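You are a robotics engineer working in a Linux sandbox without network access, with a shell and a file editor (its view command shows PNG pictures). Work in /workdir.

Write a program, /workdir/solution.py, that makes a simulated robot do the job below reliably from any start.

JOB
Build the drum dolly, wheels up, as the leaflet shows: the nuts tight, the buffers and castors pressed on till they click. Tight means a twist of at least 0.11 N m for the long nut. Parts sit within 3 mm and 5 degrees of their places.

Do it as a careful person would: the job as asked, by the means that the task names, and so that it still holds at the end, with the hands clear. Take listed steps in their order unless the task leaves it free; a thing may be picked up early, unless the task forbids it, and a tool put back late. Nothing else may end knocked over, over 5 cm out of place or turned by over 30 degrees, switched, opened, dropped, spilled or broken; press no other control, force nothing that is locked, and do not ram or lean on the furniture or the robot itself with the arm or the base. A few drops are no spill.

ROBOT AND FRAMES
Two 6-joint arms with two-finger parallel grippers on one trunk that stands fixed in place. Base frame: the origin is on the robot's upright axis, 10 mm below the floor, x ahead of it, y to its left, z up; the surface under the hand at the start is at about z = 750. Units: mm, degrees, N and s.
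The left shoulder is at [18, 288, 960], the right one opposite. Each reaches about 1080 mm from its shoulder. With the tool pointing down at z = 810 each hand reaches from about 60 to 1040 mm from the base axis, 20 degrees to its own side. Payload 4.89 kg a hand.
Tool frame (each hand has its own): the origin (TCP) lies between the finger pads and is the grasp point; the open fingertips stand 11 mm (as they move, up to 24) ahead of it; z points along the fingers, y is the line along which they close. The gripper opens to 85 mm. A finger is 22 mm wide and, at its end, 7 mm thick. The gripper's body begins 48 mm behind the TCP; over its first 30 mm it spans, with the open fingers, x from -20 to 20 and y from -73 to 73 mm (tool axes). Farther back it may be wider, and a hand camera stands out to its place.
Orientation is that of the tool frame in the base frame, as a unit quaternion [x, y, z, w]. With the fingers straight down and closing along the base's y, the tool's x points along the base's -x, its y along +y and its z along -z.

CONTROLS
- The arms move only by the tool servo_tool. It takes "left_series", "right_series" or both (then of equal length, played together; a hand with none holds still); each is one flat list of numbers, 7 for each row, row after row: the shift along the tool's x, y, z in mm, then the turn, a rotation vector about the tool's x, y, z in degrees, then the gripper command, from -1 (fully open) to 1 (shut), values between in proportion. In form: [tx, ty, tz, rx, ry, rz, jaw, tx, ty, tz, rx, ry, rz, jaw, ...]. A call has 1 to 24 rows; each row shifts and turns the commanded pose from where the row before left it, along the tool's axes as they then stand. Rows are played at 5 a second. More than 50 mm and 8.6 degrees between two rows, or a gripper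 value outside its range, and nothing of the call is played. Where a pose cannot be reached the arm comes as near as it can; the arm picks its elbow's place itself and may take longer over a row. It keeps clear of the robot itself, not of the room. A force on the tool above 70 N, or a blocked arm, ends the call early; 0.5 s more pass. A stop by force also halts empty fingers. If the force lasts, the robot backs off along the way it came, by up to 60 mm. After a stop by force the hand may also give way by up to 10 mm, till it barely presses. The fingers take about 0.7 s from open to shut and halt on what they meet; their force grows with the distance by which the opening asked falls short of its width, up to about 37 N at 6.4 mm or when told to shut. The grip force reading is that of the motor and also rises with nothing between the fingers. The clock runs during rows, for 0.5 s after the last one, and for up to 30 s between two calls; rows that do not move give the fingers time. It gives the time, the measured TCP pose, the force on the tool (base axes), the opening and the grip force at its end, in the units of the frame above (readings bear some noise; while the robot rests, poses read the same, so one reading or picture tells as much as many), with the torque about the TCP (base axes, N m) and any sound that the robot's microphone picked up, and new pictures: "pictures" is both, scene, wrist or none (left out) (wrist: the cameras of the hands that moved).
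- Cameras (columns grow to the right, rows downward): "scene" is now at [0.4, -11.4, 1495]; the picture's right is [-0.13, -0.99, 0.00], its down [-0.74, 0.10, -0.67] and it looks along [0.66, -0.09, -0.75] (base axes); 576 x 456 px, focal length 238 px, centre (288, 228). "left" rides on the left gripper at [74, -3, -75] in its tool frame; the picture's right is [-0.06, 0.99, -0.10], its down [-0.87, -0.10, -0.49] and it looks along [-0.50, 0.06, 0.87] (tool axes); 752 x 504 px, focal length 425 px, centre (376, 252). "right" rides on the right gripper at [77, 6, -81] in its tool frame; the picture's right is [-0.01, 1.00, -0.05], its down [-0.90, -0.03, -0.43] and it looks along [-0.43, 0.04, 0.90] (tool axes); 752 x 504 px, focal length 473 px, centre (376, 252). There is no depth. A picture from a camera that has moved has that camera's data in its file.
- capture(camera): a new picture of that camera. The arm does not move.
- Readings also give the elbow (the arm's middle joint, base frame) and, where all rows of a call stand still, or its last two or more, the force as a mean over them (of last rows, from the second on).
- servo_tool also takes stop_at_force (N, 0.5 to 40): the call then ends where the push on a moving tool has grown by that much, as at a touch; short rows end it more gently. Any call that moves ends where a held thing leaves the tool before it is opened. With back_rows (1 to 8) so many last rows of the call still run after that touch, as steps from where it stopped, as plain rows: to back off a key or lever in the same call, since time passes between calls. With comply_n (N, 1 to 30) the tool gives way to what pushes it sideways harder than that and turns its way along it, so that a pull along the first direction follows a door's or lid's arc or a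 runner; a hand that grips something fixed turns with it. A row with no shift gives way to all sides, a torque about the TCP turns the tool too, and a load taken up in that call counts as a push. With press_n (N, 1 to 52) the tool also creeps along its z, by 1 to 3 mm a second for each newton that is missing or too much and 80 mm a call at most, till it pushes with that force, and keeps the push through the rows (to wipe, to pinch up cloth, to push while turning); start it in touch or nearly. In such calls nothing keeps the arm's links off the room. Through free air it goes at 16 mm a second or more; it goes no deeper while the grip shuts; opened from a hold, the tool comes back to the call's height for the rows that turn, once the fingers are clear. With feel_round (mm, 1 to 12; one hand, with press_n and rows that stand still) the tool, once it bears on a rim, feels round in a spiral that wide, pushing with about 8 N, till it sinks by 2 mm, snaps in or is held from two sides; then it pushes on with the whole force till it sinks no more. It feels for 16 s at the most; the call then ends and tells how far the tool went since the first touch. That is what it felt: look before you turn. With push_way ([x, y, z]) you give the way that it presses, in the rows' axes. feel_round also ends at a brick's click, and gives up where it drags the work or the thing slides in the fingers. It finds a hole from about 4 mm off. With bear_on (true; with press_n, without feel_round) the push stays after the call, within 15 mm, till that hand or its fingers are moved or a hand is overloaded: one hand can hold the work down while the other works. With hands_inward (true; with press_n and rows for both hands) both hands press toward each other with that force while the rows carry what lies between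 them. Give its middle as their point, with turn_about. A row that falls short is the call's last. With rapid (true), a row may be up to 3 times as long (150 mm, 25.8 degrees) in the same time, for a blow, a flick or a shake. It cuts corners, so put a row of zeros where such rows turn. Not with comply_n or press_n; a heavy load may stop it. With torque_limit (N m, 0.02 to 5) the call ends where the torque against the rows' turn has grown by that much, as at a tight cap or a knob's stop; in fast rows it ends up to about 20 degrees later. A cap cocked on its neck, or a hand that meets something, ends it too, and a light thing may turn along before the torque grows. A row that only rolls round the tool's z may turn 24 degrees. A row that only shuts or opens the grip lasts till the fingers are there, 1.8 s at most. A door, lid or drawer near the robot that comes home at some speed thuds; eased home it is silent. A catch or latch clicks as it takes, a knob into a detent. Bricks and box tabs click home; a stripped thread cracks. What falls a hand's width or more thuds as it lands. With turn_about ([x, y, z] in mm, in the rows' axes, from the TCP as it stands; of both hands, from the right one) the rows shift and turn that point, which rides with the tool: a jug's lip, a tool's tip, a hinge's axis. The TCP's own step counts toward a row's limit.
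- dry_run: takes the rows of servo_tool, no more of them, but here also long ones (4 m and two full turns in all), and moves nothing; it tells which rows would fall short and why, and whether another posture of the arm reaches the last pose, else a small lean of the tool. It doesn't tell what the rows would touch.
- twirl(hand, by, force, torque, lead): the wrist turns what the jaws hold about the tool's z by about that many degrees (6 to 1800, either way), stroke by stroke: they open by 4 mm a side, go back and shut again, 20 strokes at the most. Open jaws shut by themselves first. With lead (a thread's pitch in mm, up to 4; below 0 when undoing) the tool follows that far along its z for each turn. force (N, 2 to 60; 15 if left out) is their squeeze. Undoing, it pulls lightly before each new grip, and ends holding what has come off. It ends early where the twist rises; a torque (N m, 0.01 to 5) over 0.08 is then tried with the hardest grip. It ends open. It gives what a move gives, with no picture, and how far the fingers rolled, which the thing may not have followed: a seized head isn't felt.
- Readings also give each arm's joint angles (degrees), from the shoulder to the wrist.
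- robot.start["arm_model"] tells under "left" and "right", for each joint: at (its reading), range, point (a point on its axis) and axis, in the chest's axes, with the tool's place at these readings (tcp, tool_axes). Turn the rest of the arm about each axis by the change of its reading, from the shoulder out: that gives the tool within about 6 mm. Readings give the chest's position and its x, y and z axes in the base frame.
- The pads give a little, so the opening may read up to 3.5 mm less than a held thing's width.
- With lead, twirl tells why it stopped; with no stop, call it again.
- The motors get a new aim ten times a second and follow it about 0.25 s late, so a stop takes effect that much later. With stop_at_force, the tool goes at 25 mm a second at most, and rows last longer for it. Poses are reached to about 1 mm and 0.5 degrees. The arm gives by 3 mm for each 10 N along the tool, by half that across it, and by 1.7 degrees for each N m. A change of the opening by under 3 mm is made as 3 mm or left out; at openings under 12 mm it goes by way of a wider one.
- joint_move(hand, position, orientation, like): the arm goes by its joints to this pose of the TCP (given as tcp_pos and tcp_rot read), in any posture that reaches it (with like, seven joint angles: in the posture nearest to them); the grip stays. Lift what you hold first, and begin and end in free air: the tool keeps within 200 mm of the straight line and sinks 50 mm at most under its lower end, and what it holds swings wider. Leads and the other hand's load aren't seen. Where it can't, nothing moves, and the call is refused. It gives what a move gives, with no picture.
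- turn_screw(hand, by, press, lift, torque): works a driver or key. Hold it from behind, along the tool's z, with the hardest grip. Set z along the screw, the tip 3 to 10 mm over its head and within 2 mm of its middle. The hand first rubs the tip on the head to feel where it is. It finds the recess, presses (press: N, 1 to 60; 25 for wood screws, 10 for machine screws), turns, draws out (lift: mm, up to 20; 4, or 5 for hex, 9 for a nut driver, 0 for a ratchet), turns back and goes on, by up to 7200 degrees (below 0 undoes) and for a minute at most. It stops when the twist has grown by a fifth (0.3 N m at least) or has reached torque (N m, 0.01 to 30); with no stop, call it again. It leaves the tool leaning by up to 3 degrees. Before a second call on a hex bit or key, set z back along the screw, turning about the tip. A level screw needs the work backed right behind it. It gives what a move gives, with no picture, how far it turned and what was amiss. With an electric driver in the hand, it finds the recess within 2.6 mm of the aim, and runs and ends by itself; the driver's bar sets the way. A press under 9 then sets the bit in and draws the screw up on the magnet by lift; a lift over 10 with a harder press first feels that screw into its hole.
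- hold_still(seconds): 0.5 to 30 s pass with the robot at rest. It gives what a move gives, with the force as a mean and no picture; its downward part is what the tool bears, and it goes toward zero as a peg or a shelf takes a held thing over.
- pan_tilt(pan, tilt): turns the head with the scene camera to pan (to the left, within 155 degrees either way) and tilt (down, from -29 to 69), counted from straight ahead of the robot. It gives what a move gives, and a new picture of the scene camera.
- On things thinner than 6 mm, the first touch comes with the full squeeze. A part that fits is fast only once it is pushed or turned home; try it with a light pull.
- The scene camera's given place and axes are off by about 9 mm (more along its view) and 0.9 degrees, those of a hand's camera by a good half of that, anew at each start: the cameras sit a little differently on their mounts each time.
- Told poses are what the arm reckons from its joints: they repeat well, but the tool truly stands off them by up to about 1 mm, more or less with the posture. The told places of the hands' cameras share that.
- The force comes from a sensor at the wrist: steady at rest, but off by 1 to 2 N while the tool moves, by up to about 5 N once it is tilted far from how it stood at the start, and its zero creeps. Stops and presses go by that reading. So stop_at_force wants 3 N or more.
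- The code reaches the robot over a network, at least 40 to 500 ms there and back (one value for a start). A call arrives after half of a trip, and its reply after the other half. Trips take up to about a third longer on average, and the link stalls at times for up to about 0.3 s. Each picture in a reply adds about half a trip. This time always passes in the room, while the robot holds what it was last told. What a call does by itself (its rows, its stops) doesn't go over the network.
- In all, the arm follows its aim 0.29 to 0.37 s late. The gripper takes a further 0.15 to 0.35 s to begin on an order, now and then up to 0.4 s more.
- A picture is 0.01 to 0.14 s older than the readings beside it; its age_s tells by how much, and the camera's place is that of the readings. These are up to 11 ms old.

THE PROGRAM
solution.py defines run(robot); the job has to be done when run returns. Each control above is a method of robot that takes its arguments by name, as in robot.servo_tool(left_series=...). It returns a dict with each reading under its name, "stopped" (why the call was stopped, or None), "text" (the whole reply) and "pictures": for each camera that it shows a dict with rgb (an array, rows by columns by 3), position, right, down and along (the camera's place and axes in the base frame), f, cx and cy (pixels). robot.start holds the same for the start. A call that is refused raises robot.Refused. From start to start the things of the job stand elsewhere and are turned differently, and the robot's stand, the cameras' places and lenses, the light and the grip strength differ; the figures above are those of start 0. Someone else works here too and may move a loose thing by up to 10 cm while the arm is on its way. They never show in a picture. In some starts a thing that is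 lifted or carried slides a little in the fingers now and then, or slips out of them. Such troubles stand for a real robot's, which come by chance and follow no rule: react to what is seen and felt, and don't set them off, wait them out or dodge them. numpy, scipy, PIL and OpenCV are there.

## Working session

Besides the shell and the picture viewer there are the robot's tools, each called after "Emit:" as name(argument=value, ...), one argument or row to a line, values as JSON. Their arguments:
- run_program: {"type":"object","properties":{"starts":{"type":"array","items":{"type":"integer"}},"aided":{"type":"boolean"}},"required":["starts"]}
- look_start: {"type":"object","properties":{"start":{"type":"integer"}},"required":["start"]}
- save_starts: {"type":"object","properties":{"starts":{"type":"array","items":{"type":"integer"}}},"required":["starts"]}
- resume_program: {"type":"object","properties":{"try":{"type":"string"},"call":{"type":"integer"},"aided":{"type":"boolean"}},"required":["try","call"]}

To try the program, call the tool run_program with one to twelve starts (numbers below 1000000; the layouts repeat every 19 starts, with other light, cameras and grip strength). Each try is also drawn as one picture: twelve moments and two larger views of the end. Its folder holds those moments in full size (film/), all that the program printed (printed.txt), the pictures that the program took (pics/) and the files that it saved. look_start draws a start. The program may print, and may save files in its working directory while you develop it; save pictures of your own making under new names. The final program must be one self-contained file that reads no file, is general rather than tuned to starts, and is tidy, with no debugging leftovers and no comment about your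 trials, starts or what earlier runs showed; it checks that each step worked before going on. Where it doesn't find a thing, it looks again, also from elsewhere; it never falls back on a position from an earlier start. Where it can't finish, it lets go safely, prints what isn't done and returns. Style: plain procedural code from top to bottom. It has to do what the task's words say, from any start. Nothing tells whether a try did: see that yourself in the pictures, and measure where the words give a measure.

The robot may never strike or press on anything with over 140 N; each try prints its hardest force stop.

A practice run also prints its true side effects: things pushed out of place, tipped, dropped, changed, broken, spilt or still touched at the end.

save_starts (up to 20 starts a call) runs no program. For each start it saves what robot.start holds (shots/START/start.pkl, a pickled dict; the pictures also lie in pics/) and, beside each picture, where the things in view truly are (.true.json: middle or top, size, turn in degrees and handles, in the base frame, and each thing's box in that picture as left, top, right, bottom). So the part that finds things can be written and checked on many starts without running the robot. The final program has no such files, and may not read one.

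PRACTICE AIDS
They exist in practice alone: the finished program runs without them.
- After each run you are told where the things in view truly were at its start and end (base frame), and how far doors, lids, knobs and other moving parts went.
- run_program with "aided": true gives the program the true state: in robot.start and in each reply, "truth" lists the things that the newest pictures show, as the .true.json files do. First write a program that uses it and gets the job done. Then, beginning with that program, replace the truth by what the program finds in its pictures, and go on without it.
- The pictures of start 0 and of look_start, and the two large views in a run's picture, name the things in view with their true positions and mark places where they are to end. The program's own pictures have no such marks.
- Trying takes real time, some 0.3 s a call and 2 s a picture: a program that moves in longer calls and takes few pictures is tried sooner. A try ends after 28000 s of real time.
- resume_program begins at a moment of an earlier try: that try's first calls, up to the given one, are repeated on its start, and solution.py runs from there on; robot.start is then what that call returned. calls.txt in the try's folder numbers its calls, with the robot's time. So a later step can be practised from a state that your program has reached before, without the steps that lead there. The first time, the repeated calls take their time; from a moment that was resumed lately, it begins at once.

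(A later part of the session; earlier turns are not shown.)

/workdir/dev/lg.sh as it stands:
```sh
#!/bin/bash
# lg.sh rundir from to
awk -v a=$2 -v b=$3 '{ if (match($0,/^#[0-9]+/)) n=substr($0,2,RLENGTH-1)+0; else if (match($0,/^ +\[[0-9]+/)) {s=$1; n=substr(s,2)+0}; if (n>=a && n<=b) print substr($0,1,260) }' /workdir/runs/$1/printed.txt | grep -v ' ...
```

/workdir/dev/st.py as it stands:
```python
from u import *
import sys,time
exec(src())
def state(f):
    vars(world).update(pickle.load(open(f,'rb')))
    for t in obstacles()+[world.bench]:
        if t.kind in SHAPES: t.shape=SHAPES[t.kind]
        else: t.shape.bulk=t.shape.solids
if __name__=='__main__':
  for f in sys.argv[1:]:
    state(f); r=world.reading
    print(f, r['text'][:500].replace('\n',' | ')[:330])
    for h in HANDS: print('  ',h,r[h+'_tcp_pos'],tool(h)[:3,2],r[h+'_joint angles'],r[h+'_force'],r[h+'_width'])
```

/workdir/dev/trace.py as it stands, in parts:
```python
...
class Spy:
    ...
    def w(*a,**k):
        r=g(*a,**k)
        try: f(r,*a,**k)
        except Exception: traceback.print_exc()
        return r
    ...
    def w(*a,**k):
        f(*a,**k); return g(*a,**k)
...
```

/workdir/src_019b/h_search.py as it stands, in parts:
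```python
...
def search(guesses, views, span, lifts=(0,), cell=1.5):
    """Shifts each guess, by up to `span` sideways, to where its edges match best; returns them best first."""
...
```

View /workdir/runs/020_start12/film.png

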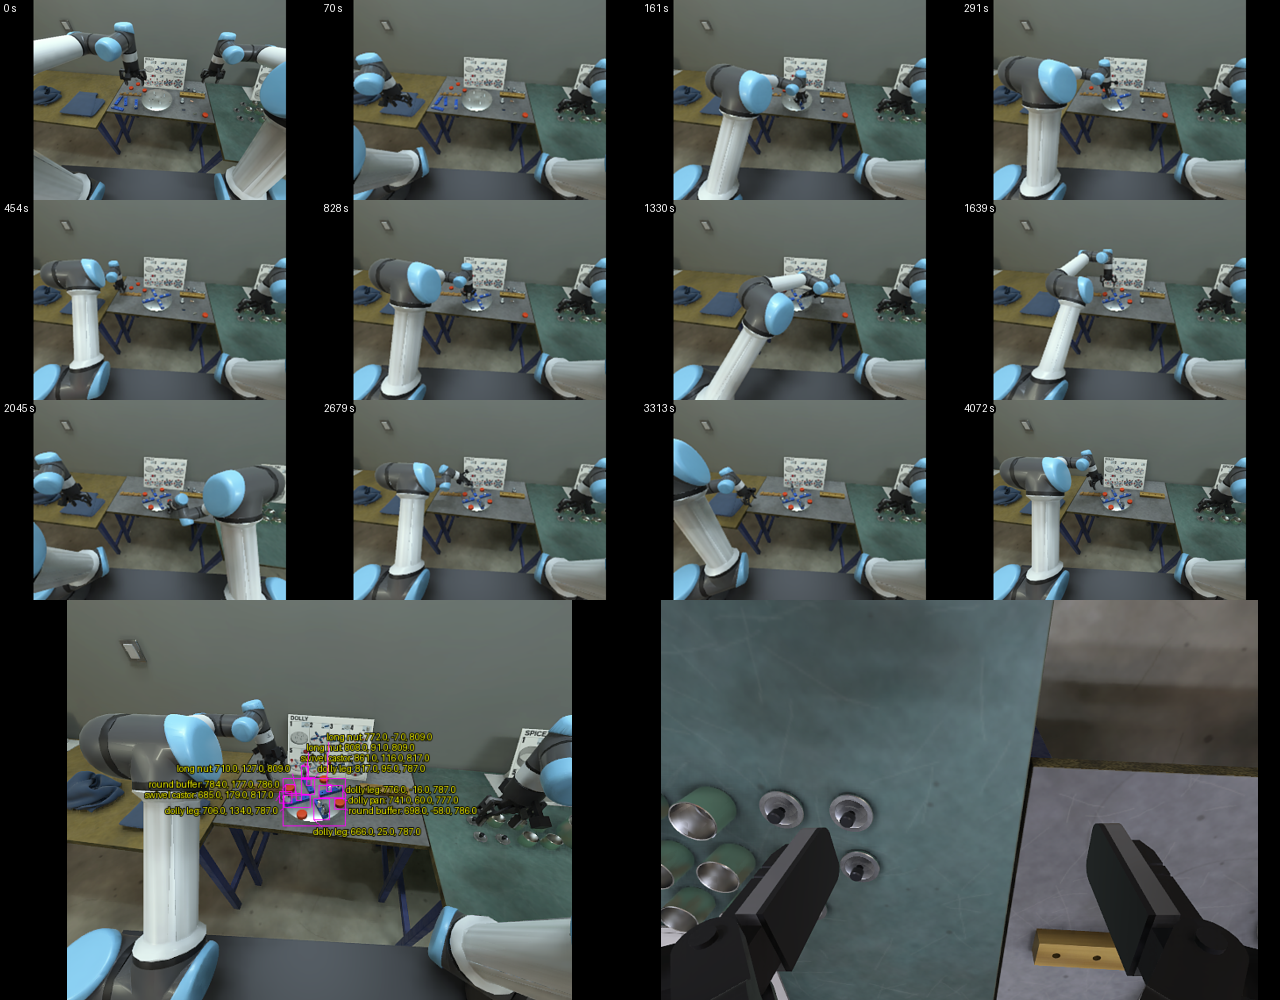

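```bash
cd /workdir && cat dev/mont.py; ls runs/020_start12/d0*load_castor* runs/020_start6/d05*castor*; python dev/mont.py /tmp/m.png 3 0.85 runs/020_start12/d0*load_castor* runs/020_start6/d05[67]*load_castor*; dev/lg.sh 020_start6 560 590; grep -h "load .*castor" runs/020_*/printed.txt | cut -c1-200 | sed 's/castor \[[^]]*\]//' 
```

```text
#!/usr/bin/env python3
# mont.py out cols scale files...   (hand pictures turned upright unless NOROT)
import sys,cv2,os,numpy as np
out,cols,sc=sys.argv[1],int(sys.argv[2]),float(sys.argv[3])
ims=[]
crop=os.environ.get('CROP')
for f in sys.argv[4:]:
    im=cv2.imread(f)
    if crop:
        a,b,c,d=map(int,crop.split(',')); im=im[b:d,a:c]
    if os.environ.get('ROT'): im=im[::-1,::-1]
    im=cv2.resize(im,None,fx=sc,fy=sc,interpolation=cv2.INTER_AREA if sc<1 else cv2.INTER_CUBIC)
    cv2.putText(im,os.path.basename(f)[:-4],(3,14),0,0.45,(0,255,255),1)
    ims.append(im)
H=max(i.shape[0] for i in ims);W=max(i.shape[1] for i in ims)
rows=(len(ims)+cols-1)//cols
M=np.zeros((rows*H,cols*W,3),np.uint8)
for k,im in enumerate(ims): M[k//cols*H:k//cols*H+im.shape[0],k%cols*W:k%cols*W+im.shape[1]]=im
cv2.imwrite(out,M)
runs/020_start12/d0621_load_castor.jpg
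runs/020_start12/d0730_load_castor.jpg
runs/020_start12/d0870_load_castor.jpg
runs/020_start12/d0920_load_castor.jpg
runs/020_start12/d0961_load_castor.jpg
runs/020_start6/d0563_ins_castor.jpg
runs/020_start6/d0573_load_castor.jpg
#563 t1809    refit True 0.65 0.65 2 castor [ 530.8 -354.8  754.5] yaw -91.1 tilt 93.5 TRUE d=[-0.2  0.2 -0.5] dz=[ 2.4 -1.8] yaw -92.0 tilt 94
#563 t1809 inspect castor [ 530.8 -354.8  754.5] yaw -91.1 tilt 93.5 TRUE d=[-0.2  0.2 -0.5] dz=[ 2.4 -1.8] yaw -92.0 tilt 94
#563 t1809 plan left seat 0 yaw 0 cost 18.8 lean 45 width 42.2 [56.2 56.2] point in tool [ 4.  -0.  15.7]
#566 t1818    refit True 0.55 0.54 1 castor [ 530.8 -354.4  754.5] yaw -90.9 tilt 93.5 TRUE d=[-0.2  0.6 -0.5] dz=[ 2.4 -1.8] yaw -92.0 tilt 94
#569 t1824 grip [ 505.4 -357.6  766.8] F[-1.4 -1.5 -1.2] w42.1 wanted [ 504.9 -356.9  767.3] 42.2
#573 t1835 load w42.1 moved [ 1.  -0.1  1.2] turn [-0.2  5.2 -0.2] steady 0.41 slid 0.58 by 1.4 castor [801.9  73.6 856.3] yaw 54.3 tilt 5.3 TRUE d=[ 1.9 -0.4  0.3] dz=[0.4 0.5] yaw 54.0 tilt 0
#573 t1835    refit True 0.73 0.73 1 pan [719.4 -34.5 773. ] yaw 9.5 tilt 0.0 TRUE d=[-0.6 -0.5  0. ] dz=[ 0.4 -0.3] yaw -81.0 tilt 0
#573 t1835    refit True 0.75 0.75 1 leg [769.4  34.5 783.6] yaw 54.7 tilt 0.0 TRUE d=[-0.6  0.5 -0.4] dz=[-0.1  0.2] yaw 54.0 tilt 0
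#576 t1840 settle [790.   85.4 864.1] F[-1.  -0.7 -1.6] w42.1 off [0.6 0.1 0.7] [0. 0. 0.]
#577 t1844 push 7 3.8s {} [790.2  85.7 860.7] F[-1.8 -1.   6.4] w42.1
#578 t1848 push 7 3.4s {} [790.3  85.7 860.7] F[-1.6 -1.5  6.3] w42.1
      [579 servo_tool t=1865.4] {'the left tool went since the first touch': [0.7, -0.9, -2.5]}
#579 t1865 push 7 3.4s {'feel_round': 3} [790.9  84.7 858.1] F[0.1 1.2 5.1] w42.1
#580 t1869 push 7 3.1s {} [791.   84.5 858.1] F[0.3 0.7 6.6] w42.1
      [581 servo_tool t=1874.7] {'stopped': 'stopped in row 15 (left hand): it sank and bears again, or is held from two sides; the commanded pose is now t', 'the left tool went since the first touch': [-2.6, 0.2, -17.9]}
#581 t1875 push 7 3.1s {'feel_round': 3} [788.5  84.8 840.2] F[-0.8 -0.2  0.1] w42.1
#582 t1877 push 7 1.2s {} [788.4  85.  840.1] F[-0.8 -0.5  5.6] w42.1
#588 t1886    refit True 0.68 0.68 2 pan [719.3 -34.3 773. ] yaw 9.3 tilt 0.0 TRUE d=[-0.7 -0.3  0. ] dz=[ 0.4 -0.3] yaw -81.0 tilt 0
#588 t1886    refit True 0.84 0.84 2 leg [769.3  34.3 783.6] yaw 54.5 tilt 0.0 TRUE d=[-0.7  0.3 -0.4] dz=[-0.1  0.2] yaw 54.0 tilt 0
#588 t1886 !!! TROUBLE a castor does not sit where it should last fit 0.15 ['mount_one', 'advance', 'fasten', 'check_seat']
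Setback: a castor does not sit where it should
#545 t1552 load w42.0 moved [-0.3 -0.1 -0.3] turn [-0. -0.  0.] steady 0.71 slid 0.67 by 343.6  yaw 51.4 tilt 0.3 TRUE ?
#584 t1626 load w42.0 moved [-0.1 -0.  -0.1] turn [-0.2  0.   0.2] steady 0.64 slid 0.64 by 408.9  yaw 141.5 tilt 0.1 TRUE ?
#633 t1729 load w42.0 moved [-0.2  0.   0.2] turn [-0.1 -0.  -0.1] steady 0.57 slid 0.52 by 292.8  yaw -128.3 tilt 0.3 TRUE d=[ 0.6 -0.2 -0.5] dz=[-0.1 -0.9] yaw -128.0 tilt 
#671 t1794 load w42.0 moved [-0. -0. -0.] turn [ 0.  0. -0.] steady 0.71 slid 0.65 by 273.6  yaw 50.3 tilt 0.5 TRUE d=[-0.3  0.5  0.8] dz=[0.1 0.5] yaw 50.0 tilt 1
#531 t1582 load w24.9 moved [0.3 0.1 0. ] turn [-0.   0.  -0.1] steady 0.48 slid 0.54 by 474.3  yaw 54.1 tilt 0.4 TRUE ?
#566 t1655 load w42.5 moved [-0.1  0.1  0.1] turn [ 0. -0.  0.] steady 0.44 slid 0.53 by 0.3  yaw -125.5 tilt 0.2 TRUE d=[ 0.2  0.6 -0.2] dz=[ 0.6 -1. ] yaw -128.0 tilt 2
#616 t1753 load w42.5 moved [-0.2 -0.   0.2] turn [-0. -0. -0.] steady 0.51 slid 0.51 by 414.6  yaw 143.6 tilt 0.4 TRUE d=[ 0.1  0.5 -0.4] dz=[-0.6 -0.2] yaw 144.0 tilt 1
#664 t1854 load w42.5 moved [-0.2 -0.1  0.2] turn [-0.2  0.  -0.2] steady 0.53 slid 0.54 by 354.1  yaw 22.7 tilt 0.5 TRUE ?
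#621 t1752 load w40.8 moved [-0.  -0.1  0.2] turn [0.  3.3 0.1] steady 0.29 slid 0.52 by 0.2  yaw -154.7 tilt 3.1 TRUE d=[-0.6  1.7 -0.6] dz=[-0.3 -0.8] yaw -155.0 tilt 1
#730 t2085 load w40.8 moved [-0.   0.1  0.2] turn [-0.1  4.1  0.2] steady 0.26 slid 0.50 by 0.2  yaw -155.1 tilt 4.0 TRUE d=[ 0.3 -0.6  0.1] dz=[-0.6 -0.1] yaw -155.0 tilt 1
#870 t2566 load w40.8 moved [-0.1 -0.1  0.1] turn [-0. -0. -0.] steady 0.43 slid 0.54 by 0.3  yaw -156.1 tilt 0.3 TRUE ?
#920 t2674 load w40.8 moved [-0.6 -0.1 -0.1] turn [ 0.2  1.  -0.2] steady 0.41 slid 0.64 by 0.5  yaw 25.8 tilt 0.7 TRUE d=[ 0.1 -0.2 -0.9] dz=[-0.5 -1.3] yaw 26.0 tilt 1
#961 t2761 load w40.8 moved [-0.   0.1 -0. ] turn [-0.1  0.   0.1] steady 0.62 slid 0.52 by 545.1  yaw 115.4 tilt 0.4 TRUE d=[0.8 1.4 1.8] dz=[2.3 1.4] yaw 116.0 tilt 1
#551 t1732 load w40.3 moved [-0.2  0.1  0.2] turn [0. 0. 0.] steady 0.54 slid 0.48 by 291.9  yaw -126.7 tilt 0.2 TRUE d=[-0.1  0.3 -0.5] dz=[ 0.3 -1.4] yaw -127.0 tilt 2
#588 t1835 load w23.2 moved [-0.6  0.1 -0. ] turn [ 0.  -0.  -0.2] steady 0.58 slid 0.56 by 308.0  yaw -36.8 tilt 0.1 TRUE ?
#636 t1936 load w40.3 moved [ 0.1 -0.3  0.1] turn [ 1.1  0.  -1.1] steady 0.63 slid 0.56 by 582.4  yaw 143.2 tilt 1.5 TRUE ?
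#683 t2039 load w40.3 moved [-0.2  0.1  0.2] turn [-0.  0. -0.] steady 0.52 slid 0.53 by 211.3  yaw 22.9 tilt 0.1 TRUE d=[ 0.8 -1.2 -0.8] dz=[-1.  -0.7] yaw 23.0 tilt 1
#543 t1553 load w42.0 moved [0.3 0.3 0.3] turn [-0.3  0.   0.3] steady 0.70 slid 0.59 by 455.3  yaw 29.2 tilt 0.2 TRUE ?
#577 t1615 load w42.0 moved [-0.2  0.   0.2] turn [-0.2  0.  -0.2] steady 0.60 slid 0.56 by 216.1  yaw -150.2 tilt 0.4 TRUE d=[-0.4 -0.6  0.3] dz=[ 0.8 -0.2] yaw -150.0 tilt 
#631 t1733 load w41.5 moved [ 0.1 -0.1  0.1] turn [-0. -0.  0.] steady 0.74 slid 0.63 by 371.9  yaw 119.2 tilt 0.2 TRUE d=[ 0.1 -0.   0.7] dz=[1.1 0.2] yaw 119.0 tilt 1
#668 t1809 load w41.5 moved [-0.2 -0.2 -0.3] turn [-0.2 -0.   0.1] steady 0.73 slid 0.72 by 413.2  yaw -59.8 tilt 0.4 TRUE ?
#675 t2024 load w40.8 moved [1.  0.1 1. ] turn [ 0.2 -0.  -0.2] steady 0.68 slid 0.44 by 402.9  yaw 49.1 tilt 0.1 TRUE d=[-1.  -1.1  0.7] dz=[ 3.  -1.5] yaw 49.0 tilt 6
#719 t2126 load w41.3 moved [-0.2  0.  -0.2] turn [ 0.3 -0.  -0.3] steady 0.63 slid 0.62 by 535.4  yaw 139.0 tilt 0.1 TRUE d=[-0.5  0.4 -0.1] dz=[ 0.1 -0.3] yaw 139.0 tilt 1
#849 t2400 load w41.3 moved [-0.2  0.1  0.2] turn [-0.1 -0.  -0.1] steady 0.60 slid 0.48 by 248.4  yaw -131.6 tilt 0.3 TRUE d=[ 0.  -0.6 -0.1] dz=[ 0.1 -0.3] yaw -131.0 ti
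#898 t2486 load w41.3 moved [-0.2  0.2  0.2] turn [0.1 0.  0.1] steady 0.57 slid 0.56 by 312.7  yaw 18.4 tilt 0.2 TRUE d=[-0.1 -0.3  0.3] dz=[0.5 0.1] yaw 18.0 tilt 1
#533 t1606 load w41.7 moved [0.3 0.1 0.3] turn [-0.3  0.   0.3] steady 0.63 slid 0.63 by 474.1  yaw 57.7 tilt 0.4 TRUE ?
#584 t1717 load w41.7 moved [-0.2 -0.1  0.2] turn [-0.3  0.  -0.3] steady 0.59 slid 0.61 by 161.1  yaw -121.7 tilt 0.7 TRUE d=[-0.1  0.6 -0.4] dz=[ 0.4 -1.2] yaw -122.0 tilt 
#633 t1817 load w41.7 moved [-0.1 -0.2  0.1] turn [-0.1  0.  -0.1] steady 0.55 slid 0.54 by 454.0  yaw 147.4 tilt 0.4 TRUE ?
#687 t1936 load w41.7 moved [-0.1  0.   0.1] turn [-0.  0. -0.] steady 0.54 slid 0.55 by 244.0  yaw 25.9 tilt 0.2 TRUE d=[-0.8  1.2 -0.6] dz=[ 0.2 -0.3] yaw 26.0 tilt 1
#631 t1870 load w22.1 moved [ 0.2 -0.2  0. ] turn [0.  0.  0.3] steady 0.60 slid 0.65 by 421.3  yaw 50.0 tilt 0.3 TRUE ?
#666 t1938 load w38.0 moved [-0.1  0.2  0.1] turn [-0.1  0.  -0.1] steady 0.56 slid 0.56 by 182.9  yaw -129.2 tilt 0.1 TRUE d=[0.3 0.6 0.8] dz=[1.6 0. ] yaw -129.0 tilt 2
#714 t2039 load w38.0 moved [-0.3  0.   0.3] turn [-0.1  0.  -0.1] steady 0.58 slid 0.60 by 463.8  yaw 140.5 tilt 0.2 TRUE d=[ 0.3  0.3 -0.1] dz=[ 0.7 -0.9] yaw 140.0 tilt 2
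#762 t2137 load w38.0 moved [-0.2 -0.1  0.2] turn [ 0. -0.  0.] steady 0.58 slid 0.57 by 276.0  yaw 20.7 tilt 0.2 TRUE ?
#770 t2156 load w40.9 moved [-0.   0.8 -0.1] turn [-1.6  0.   0.9] steady 0.70 slid 0.57 by 463.4  yaw 129.6 tilt 1.7 TRUE ?
#806 t2229 load w40.9 moved [-0.5  0.2  0.2] turn [0.4 0.1 0.7] steady 0.55 slid 0.64 by 433.4  yaw -140.6 tilt 0.4 TRUE ?
#858 t2342 load w41.6 moved [-0.2  0.2  0.2] turn [ 0.2 -0.   0.2] steady 0.51 slid 0.57 by 192.3  yaw -49.3 tilt 0.5 TRUE d=[-0.4  0.9 -1.1] dz=[-0.1 -2.2] yaw -48.0 tilt 2
#971 t2547 load w41.2 moved [ 0.2 -0.1  0.2] turn [ 0.4  0.  -0.4] steady 0.72 slid 0.60 by 461.9  yaw 71.0 tilt 0.9 TRUE d=[ 0.   0.9 -0.1] dz=[ 0.1 -1.2] yaw 71.0 tilt 3
#622 t2051 load w39.2 moved [-0.1 -0.5 -0.1] turn [ 0.1 -0.  -0.1] steady 0.69 slid 0.62 by 551.5  yaw 56.4 tilt 0.4 TRUE d=[ 0.5 -0.4  0.6] dz=[-0.2  0.5] yaw 57.0 tilt 0
#656 t2117 load w39.2 moved [-0.  -0.1  0. ] turn [-0.3  0.  -0.3] steady 0.57 slid 0.46 by 319.4  yaw -124.6 tilt 0.4 TRUE d=[ 0.2 -0.6 -0.1] dz=[ 1.1 -0.2] yaw -124.0 ti
#692 t2194 load w39.2 moved [-0.2 -0.1  0.1] turn [-0.1 -0.  -0.1] steady 0.54 slid 0.54 by 494.3  yaw 145.0 tilt 0.2 TRUE d=[0.  0.6 0.1] dz=[ 0.2 -0. ] yaw 145.0 tilt 1
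#803 t2419 load w39.2 moved [ 0.3 -0.3  0.2] turn [-0.2  0.   0.2] steady 0.74 slid 0.67 by 433.7  yaw -4.0 tilt 0.2 TRUE ?
#573 t1835 load w42.1 moved [ 1.  -0.1  1.2] turn [-0.2  5.2 -0.2] steady 0.41 slid 0.58 by 1.4  yaw 54.3 tilt 5.3 TRUE d=[ 1.9 -0.4  0.3] dz=[0.4 0.5] yaw 54.0 tilt 0
#683 t2143 load w24.5 moved [-0.1 -0.   0.1] turn [-0.2 -0.  -0.2] steady 0.59 slid 0.64 by 174.5  yaw 54.2 tilt 0.5 TRUE d=[ 0.5  0.8 -0.5] dz=[-0.4 -0.7] yaw 54.0 tilt 1
#721 t2221 load w42.1 moved [-0.2  0.1 -0.2] turn [-0.  0.  0.] steady 0.67 slid 0.59 by 338.7  yaw 144.3 tilt 0.2 TRUE d=[-1.1 -0.3 -0.7] dz=[-0.5 -0.9] yaw 145.0 tilt 2
#754 t2286 load w42.1 moved [-0.3 -0.1  0.3] turn [-0.2 -0.  -0.2] steady 0.56 slid 0.63 by 335.7  yaw -126.5 tilt 0.4 TRUE ?
#805 t2390 load w42.5 moved [-0.2 -0.1  0.2] turn [-0.1  0.  -0.1] steady 0.50 slid 0.55 by 354.4  yaw 23.6 tilt 0.2 TRUE d=[ 0.3 -0.6 -0.8] dz=[-0.7 -1. ] yaw 24.0 tilt 1
#610 t1857 load w41.5 moved [-0.4  0.1  0.4] turn [0. 0. 0.] steady 0.56 slid 0.58 by 146.9  yaw -133.8 tilt 0.2 TRUE d=[ 0.1  0.1 -0.2] dz=[-0.6 -0.8] yaw -134.0 tilt 1
#648 t1926 load w41.5 moved [ 0.1 -0.3  0.1] turn [ 0.1 -0.  -0.1] steady 0.59 slid 0.63 by 566.4  yaw 46.7 tilt 0.3 TRUE d=[-0.4  0.1  0.3] dz=[-0.1 -0.4] yaw 47.0 tilt 1
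#686 t2006 load w41.5 moved [ 0.1 -0.2  0.1] turn [ 0.4 -0.  -0.4] steady 0.69 slid 0.64 by 333.6  yaw 135.4 tilt 0.3 TRUE ?
#722 t2082 load w41.5 moved [ 0.1 -0.1  0.1] turn [ 0.4  0.  -0.2] steady 0.68 slid 0.66 by 359.2  yaw 17.1 tilt 0.3 TRUE ?
```

View /tmp/m.png

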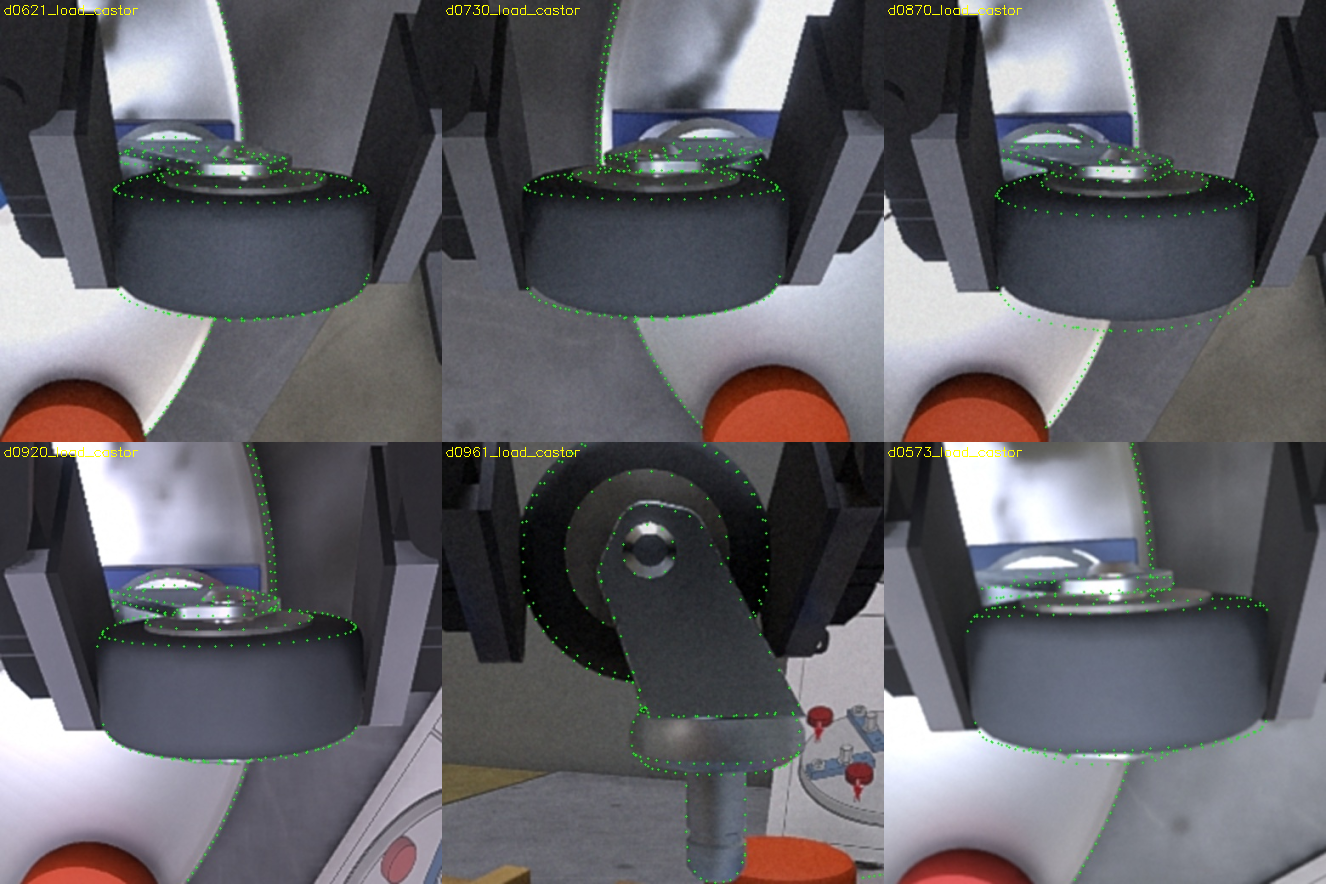

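```bash
cd /workdir && cat > dev/ins.py <<'EOF'
import sys,re,glob,collections
for kind in ('leg','washer','nut','buffer','castor'):
    n=0; out=[]
    for f in sorted(glob.glob(f'/workdir/runs/{sys.argv[1]}_*/printed.txt')):
        L=open(f).read().split('\n')
        for i,l in enumerate(L):
            if re.search(r' load w.* '+kind+r' \[',l):
                n+=1; seq=[]; res='?'
                for m in L[i+1:i+40]:
                    g=re.search(r"first touch': (\[.*?\])",m)
                    if g: seq.append(g.group(1))
                    if ' load w' in m: res='retry'; break
                    if 'TROUBLE' in m: res=m[m.index('TROUBLE'):][:50]; break
                    if ' seated ' in m: res='ok'; break
                if seq or res!='ok': out.append('   %s %s %s %s | %s'%(f.split('/')[3],l.split()[0],' '.join(seq),res,l[l.index('moved'):l.index(' by ')]+l[l.index(' TRUE'):] if 'TRUE' in l else ''))
    print(kind,n,'attempts;',len(out),'not straight in'); print('\n'.join(out))
EOF
python dev/ins.py 020 | cut -c1-260; dev/lg.sh 020_start16 756 769;  dev/lg.sh 020_start2 625 638
```

```text
leg 48 attempts; 1 not straight in
   020_start2 #212 [1.5, -0.1, -0.1] [-5.8, 3.1, -0.8] ok | moved [ 0.9 -0.2  0. ] turn [-0.   0.   0.4] steady 0.79 slid 0.69 TRUE d=[0.1 0.8 1.8] dz=[3.1 1. ] yaw -139.0 tilt 1
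washer 48 attempts; 0 not straight in

nut 48 attempts; 4 not straight in
   020_start12 #246 [-1.6, -1.7, -6.9] ok | moved [ 0.1 -0.1  0.1] turn [-0.1 -0.   0.1] steady 0.75 slid 0.78 TRUE d=[-0.5  0.3  1.3] dz=[2.8 0.9] yaw 175.0 tilt 1
   020_start12 #291 [-1.4, -0.8, -7.0] ok | moved [-0. -0. -0.] turn [-0.1  0.   0.1] steady 0.66 slid 0.75 TRUE d=[-0.6  1.   1.1] dz=[2.6 0.7] yaw 175.0 tilt 0
   020_start14 #282 [-1.3, -2.6, -7.4] ok | moved [ 1.9 -0.1  0.2] turn [ 0.1 12.1  0.1] steady 0.44 slid 0.67 TRUE ?
   020_start14 #377 [-0.2, 2.4, -0.4] ok | moved [ 0.  0. -0.] turn [-0.2  0.  -0.2] steady 0.70 slid 0.73 TRUE d=[0.4 0.4 0.6] dz=[ 1.2 -1.1] yaw 22.0 tilt 1
buffer 48 attempts; 3 not straight in
   020_start10 #505 [-0.3, -0.9, -9.8] ok | moved [-0.2 -0.4 -0. ] turn [-0.  0. -0.] steady 0.78 slid 0.60 TRUE ?
   020_start11 #425 [-1.3, -0.3, -9.9] ok | moved [ 0.  -0.2  0. ] turn [-0.  0.  0.] steady 0.81 slid 0.64 TRUE ?
   020_start2 #632 [-1.7, -0.8, -10.1] [-0.5, 1.6, -0.8] TROUBLE the right hand was stopped: stopped in row | moved [0.3 0.1 7.8] turn [0.  9.4 0. ] steady 0.50 slid 0.50 TRUE ?
castor 50 attempts; 10 not straight in
   020_start12 #621 [1.9, -1.0, -1.2] [2.1, 0.4, -18.0] TROUBLE a castor does not sit where it should last | moved [-0.  -0.1  0.2] turn [0.  3.3 0.1] steady 0.29 slid 0.52 TRUE d=[-0.6  1.7 -0.6] dz=[-0.3 -0.8] yaw -155.0 tilt 1
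   020_start12 #730 [1.0, 2.5, -6.6] [-1.3, 3.1, -7.8] TROUBLE a castor does not sit where it should last | moved [-0.   0.1  0.2] turn [-0.1  4.1  0.2] steady 0.26 slid 0.50 TRUE d=[ 0.3 -0.6  0.1] dz=[-0.6 -0.1] yaw -155.0 tilt 1
   020_start12 #870 [-1.4, -0.2, -15.7] ok | moved [-0.1 -0.1  0.1] turn [-0. -0. -0.] steady 0.43 slid 0.54 TRUE ?
   020_start16 #675 [-2.2, -3.2, -10.5] [1.5, 1.6, -7.7] ok | moved [1.  0.1 1. ] turn [ 0.2 -0.  -0.2] steady 0.68 slid 0.44 TRUE d=[-1.  -1.1  0.7] dz=[ 3.  -1.5] yaw 49.0 tilt 6
   020_start17 #633 [-0.1, -0.6, -16.2] ok | moved [-0.1 -0.2  0.1] turn [-0.1  0.  -0.1] steady 0.55 slid 0.54 TRUE ?
   020_start18 #762 [-3.6, -2.6, -9.6] [0.0, -0.1, -6.4] ok | moved [-0.2 -0.1  0.2] turn [ 0. -0.  0.] steady 0.58 slid 0.57 TRUE ?
   020_start2 #770 [-0.1, 0.2, -16.5] ok | moved [-0.   0.8 -0.1] turn [-1.6  0.   0.9] steady 0.70 slid 0.57 TRUE ?
   020_start2 #806 [-1.9, 0.8, -17.5] ok | moved [-0.5  0.2  0.2] turn [0.4 0.1 0.7] steady 0.55 slid 0.64 TRUE ?
   020_start2 #971 [0.4, 0.1, -16.3] ok | moved [ 0.2 -0.1  0.2] turn [ 0.4  0.  -0.4] steady 0.72 slid 0.60 TRUE d=[ 0.   0.9 -0.1] dz=[ 0.1 -1.2] yaw 71.0 tilt 3
   020_start6 #573 [0.7, -0.9, -2.5] [-2.6, 0.2, -17.9] TROUBLE a castor does not sit where it should last | moved [ 1.  -0.1  1.2] turn [-0.2  5.2 -0.2] steady 0.41 slid 0.58 TRUE d=[ 1.9 -0.4  0.3] dz=[0.4 0.5] yaw 54.0 tilt 0
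#759 t2210    refit True 0.62 0.62 2 castor [ 763.7 -328.5  754.5] yaw -59.8 tilt 94.6 TRUE d=[ 0.7 -0.5  0.5] dz=[3.5 0.1] yaw -60.0 tilt 94
#759 t2210 inspect castor [ 763.7 -328.5  754.5] yaw -59.8 tilt 94.6 TRUE d=[ 0.7 -0.5  0.5] dz=[3.5 0.1] yaw -60.0 tilt 94
#759 t2210 plan right seat 2 yaw 0 cost 13.6 lean 45 width 41.1 [55.1 55.1] point in tool [ 4.   0.  15.8]
#762 t2218    refit True 0.45 0.45 1 castor [ 763.5 -328.2  754.5] yaw -59.5 tilt 94.6 TRUE d=[ 0.5 -0.2  0.5] dz=[3.5 0.1] yaw -60.0 tilt 94
#765 t2224 grip [ 743.  -344.   767.1] F[1.3 0.7 1.2] w41.3 wanted [ 743.  -343.6  767.1] 41.1
#769 t2234 !!! TROUBLE a castor cannot be made out in the jaws last fit 0.23 ['mount_one', 'advance', 'thread_on', 'measure_load']
Setback: a castor cannot be made out in the jaws
#626 t1847    refit True 0.86 0.86 1 buffer [ 686.2 -184.7  752.4] yaw 2.1 tilt 0.0 TRUE ?
#629 t1852 grip [ 686.3 -184.6  770.1] F[-0.6 -0.9  1.1] w45.2 wanted [ 686.2 -184.7  769.6] 44.5
#632 t1859 load w42.8 moved [0.3 0.1 7.8] turn [0.  9.4 0. ] steady 0.50 slid 0.50 by 0.0 buffer [513.3  87.1 807.4] yaw 54.7 tilt 9.5 TRUE ?
#632 t1859    refit True 0.44 0.44 1 pan [638.7  75.2 772.1] yaw -5.5 tilt 0.0 TRUE d=[ 0.7  0.2 -0.9] dz=[-0.8 -1. ] yaw -95.0 tilt 0
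#633 t1861 settle [509.2  87.5 822.3] F[-0.7 -0.2  1.4] w42.8 off [-0.4 -0.1  0.6] [ 0.2 -0.2  0. ]
#634 t1865 push 7 2.9s {} [509.2  87.5 822.3] F[-1.3 -1.3  5.6] w42.8
      [635 servo_tool t=1868.3] {'stopped': 'stopped in row 15 (right hand): it sank and bears again, or is held from two sides; the commanded pose is now ', 'the right tool went since the first touch': [-1.7, -0.8, -10.1]}
#635 t1868 push 7 2.9s {'feel_round': 3} [507.6  86.9 812.1] F[-0.8 -0.2  2. ] w42.8
#636 t1871 push 7 1.6s {} [507.6  86.9 812.1] F[-1.6 -1.3  6.4] w42.8
      [637 servo_tool t=1879.5] {'stopped': 'stopped in row 8 (right hand): it sank and bears again, or is held from two sides; the commanded pose is now t', 'the right tool went since the first touch': [-0.5, 1.6, -0.8]}
#637 t1880 push 7 1.6s {'feel_round': 3} [507.2  88.6 811.3] F[-0.9  0.6  4.2] w42.5
      [638 servo_tool t=1880.7] {'stopped': 'stopped in row 4 (right hand): the held thing left the tool; the commanded pose is now the measured one'}
#638 t1881 !!! TROUBLE the right hand was stopped: stopped in row 4 (right hand): the held thing left the tool; the commanded pose is now the measured one last fit 0.44 ['mount_one', 'advance', 'thread_on', 'move']
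Setback: the right hand was stopped: stopped in row 4 (right hand): the held thing left the tool; the commanded pose is now the measured one
```

```bash
cd /workdir && cat dev/ml.py; for x in "020_start16 488 497" "020_start18 514 523" "020_start2 317 326" "020_start2 884 893" "020_start3 712 726"; do dev/lg.sh $x | grep -v refit | cut -c1-170; echo; done; ls runs/020_start16/pics | grep -i "76[0-9]\|^0*4[0-9][0-9]" | head -5; python dev/mont.py /tmp/m.png 3 0.85 runs/020_start14/d0282* runs/020_start16/d0675* runs/020_start2/d0632*
```

```text
from st import *
if os.environ.get('CH'): SHAPES['nut']=union([turned([(8.9,-14),(9.8,-13.1),(9.8,13.1),(8.9,14)],sides=6)],[ring(4.2,-14*Z,-Z)])
log=[]; _bf=best_fit
def best_fit(*a,**k): r=_bf(*a,**k); log.append(r); return r
import st; st.best_fit=best_fit
import collections; D=collections.defaultdict(list)
for f in sorted(glob.glob('../runs/%s_*/w*_load.pkl'%sys.argv[1])):
    state(f); v=world.dv; h=v.hand; l=world.loads[h]; p=l.part; g=l.grip; del log[:]
    if sys.argv[2:] and p.kind not in sys.argv[2:]: continue
    v.tensor=edge_tensor(v.rgb); p0=held_pose(h)
    try: measure_load(h,v)
    except Trouble as e: print(f,e,[round(x.score,2) for x in log]); continue
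    T=[t for t in world.dt if p.kind in t['name'] and length(middle(p)-t['centre'])<25]
    d=middle(p)-T[0]['centre'] if T else np.zeros(3); mv=apply(l.grip,p.shape.middle)-apply(g,p.shape.middle)
    if T and length(d)<4: D[p.kind].append([log[0].score,length(d[:2]),length((apply(p0,p.shape.middle*p.scale)-T[0]['centre'])[:2]),abs(d[2])])
    if len(log)>1 or length(d)>2: print(f[12:-9],p.kind,[round(float(x.score),2) for x in log],'moved',mv.round(1),'tilt %.0f'%angle(p.pose[:3,2],Z),'err',d.round(1),T[0]['tilt'] if T else '?')
for k,v in D.items(): print(k,np.percentile(v,[5,50,95],axis=0).T.tolist().__repr__()[:0],np.percentile(v,[5,50,95],axis=0).T.round(2).tolist())
#490 t1703 inspect buffer [ 612.1 -453.9  750.6] yaw 0.7 tilt 0.0 TRUE ?
#490 t1703 plan right seat 1 yaw -30 cost 0.9 lean 0 width 44.4 [58.4 58.4] point in tool [ 0.   0.  14.4]
#495 t1711 grip [ 612.3 -454.2  768.2] F[0.7 0.9 0. ] w44.3 wanted [ 612.5 -453.8  767.7] 44.4
      [497 servo_tool t=1714.8] {'stopped': 'stopped in row 8 (right hand): the held thing left the tool; the commanded pose is now the measured one'}
#497 t1715 !!! TROUBLE the right hand was stopped: stopped in row 8 (right hand): the held thing left the tool; the commanded pose is now the measured one last fit 0.83 [
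Setback: the right hand was stopped: stopped in row 8 (right hand): the held thing left the tool; the commanded pose is now the measured one

#516 t1638 inspect buffer [ 675.7 -414.9  758.3] yaw -1.2 tilt 0.0 TRUE d=[-0.3  0.1  0.3] dz=[-0.5  0.1] yaw -178.0 tilt 0
#516 t1638 plan right seat 2 yaw -120 cost 2.0 lean 0 width 41.3 [55.3 55.3] point in tool [ 0.   0.  14.8]
#521 t1648 grip [ 676.3 -414.9  775.8] F[-0.1 -1.   1.1] w42.1 wanted [ 675.9 -414.7  775.7] 41.3
      [523 servo_tool t=1651.8] {'stopped': 'stopped in row 8 (right hand): the held thing left the tool; the commanded pose is now the measured one'}
#523 t1652 !!! TROUBLE the right hand was stopped: stopped in row 8 (right hand): the held thing left the tool; the commanded pose is now the measured one last fit 0.85 [
Setback: the right hand was stopped: stopped in row 8 (right hand): the held thing left the tool; the commanded pose is now the measured one

#318 t696    bore 1 -0.8
#318 t696    bore -1 3.2
#318 t696 inspect nut [ 525.6 -105.6  750.3] yaw -45.4 tilt 90.0 TRUE d=[0.6 0.4 0.3] dz=[-0.4  0. ] yaw -135.0 tilt 90
#318 t696 plan right seat 0 yaw -180 cost 14.2 lean 45 width 20.1 [34.1 34.1] point in tool [ 4.  0. 20.]
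#324 t708 grip [ 516.3 -115.   766.8] F[ 0.  -0.3  5.5] w20.3 wanted [ 516.2 -115.   767.3] 20.1
      [326 servo_tool t=711.8] {'stopped': 'stopped in row 6 (right hand): the held thing left the tool; the commanded pose is now the measured one'}
#326 t712 !!! TROUBLE the right hand was stopped: stopped in row 6 (right hand): the held thing left the tool; the commanded pose is now the measured one last fit 0.73 ['
Setback: the right hand was stopped: stopped in row 6 (right hand): the held thing left the tool; the commanded pose is now the measured one

#886 t2389 inspect castor [ 859.5 -258.1  754.7] yaw -83.2 tilt 94.7 TRUE d=[ 0.5  0.9 -0.3] dz=[ 1.7 -1.6] yaw -84.0 tilt 94
#886 t2389 plan right seat 0 yaw 30 cost 23.7 lean 38 width 41.2 [55.2 55.2] point in tool [ 4.  -0.  18.8]
#891 t2400 grip [ 834.5 -264.1  771. ] F[-0.7  0.5  6.5] w41.2 wanted [ 834.5 -264.3  770.6] 41.2
#892 t2401 LOW ROUTE FAILED
      [893 servo_tool t=2403.1] {'stopped': 'stopped in row 4 (right hand): the held thing left the tool; the commanded pose is now the measured one'}
#893 t2403 !!! TROUBLE the right hand was stopped: stopped in row 4 (right hand): the held thing left the tool; the commanded pose is now the measured one last fit 0.62 [
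Setback: the right hand was stopped: stopped in row 4 (right hand): the held thing left the tool; the commanded pose is now the measured one

#715 t2239 inspect castor [ 773.8 -540.5  753. ] yaw 13.8 tilt 94.4 TRUE ?
#715 t2239 plan right seat 3 yaw 0 cost 16.0 lean 60 width 39.0 [53. 53.] point in tool [-4.   0.  16.1]
#724 t2258 grip [ 783.3 -567.2  762.8] F[-0.3 -2.8  1.9] w39.2 wanted [ 783.1 -567.2  763.3] 39.0
#725 t2260 LOW ROUTE FAILED
#725 t2260 !!! TROUBLE there is no clear way for the right hand last fit 0.71 ['mount_one', 'advance', 'thread_on', 'travel', 'go']
Setback: there is no clear way for the right hand

409_left.json
409_left.png
410_right.json
410_right.png
412_left.json
```

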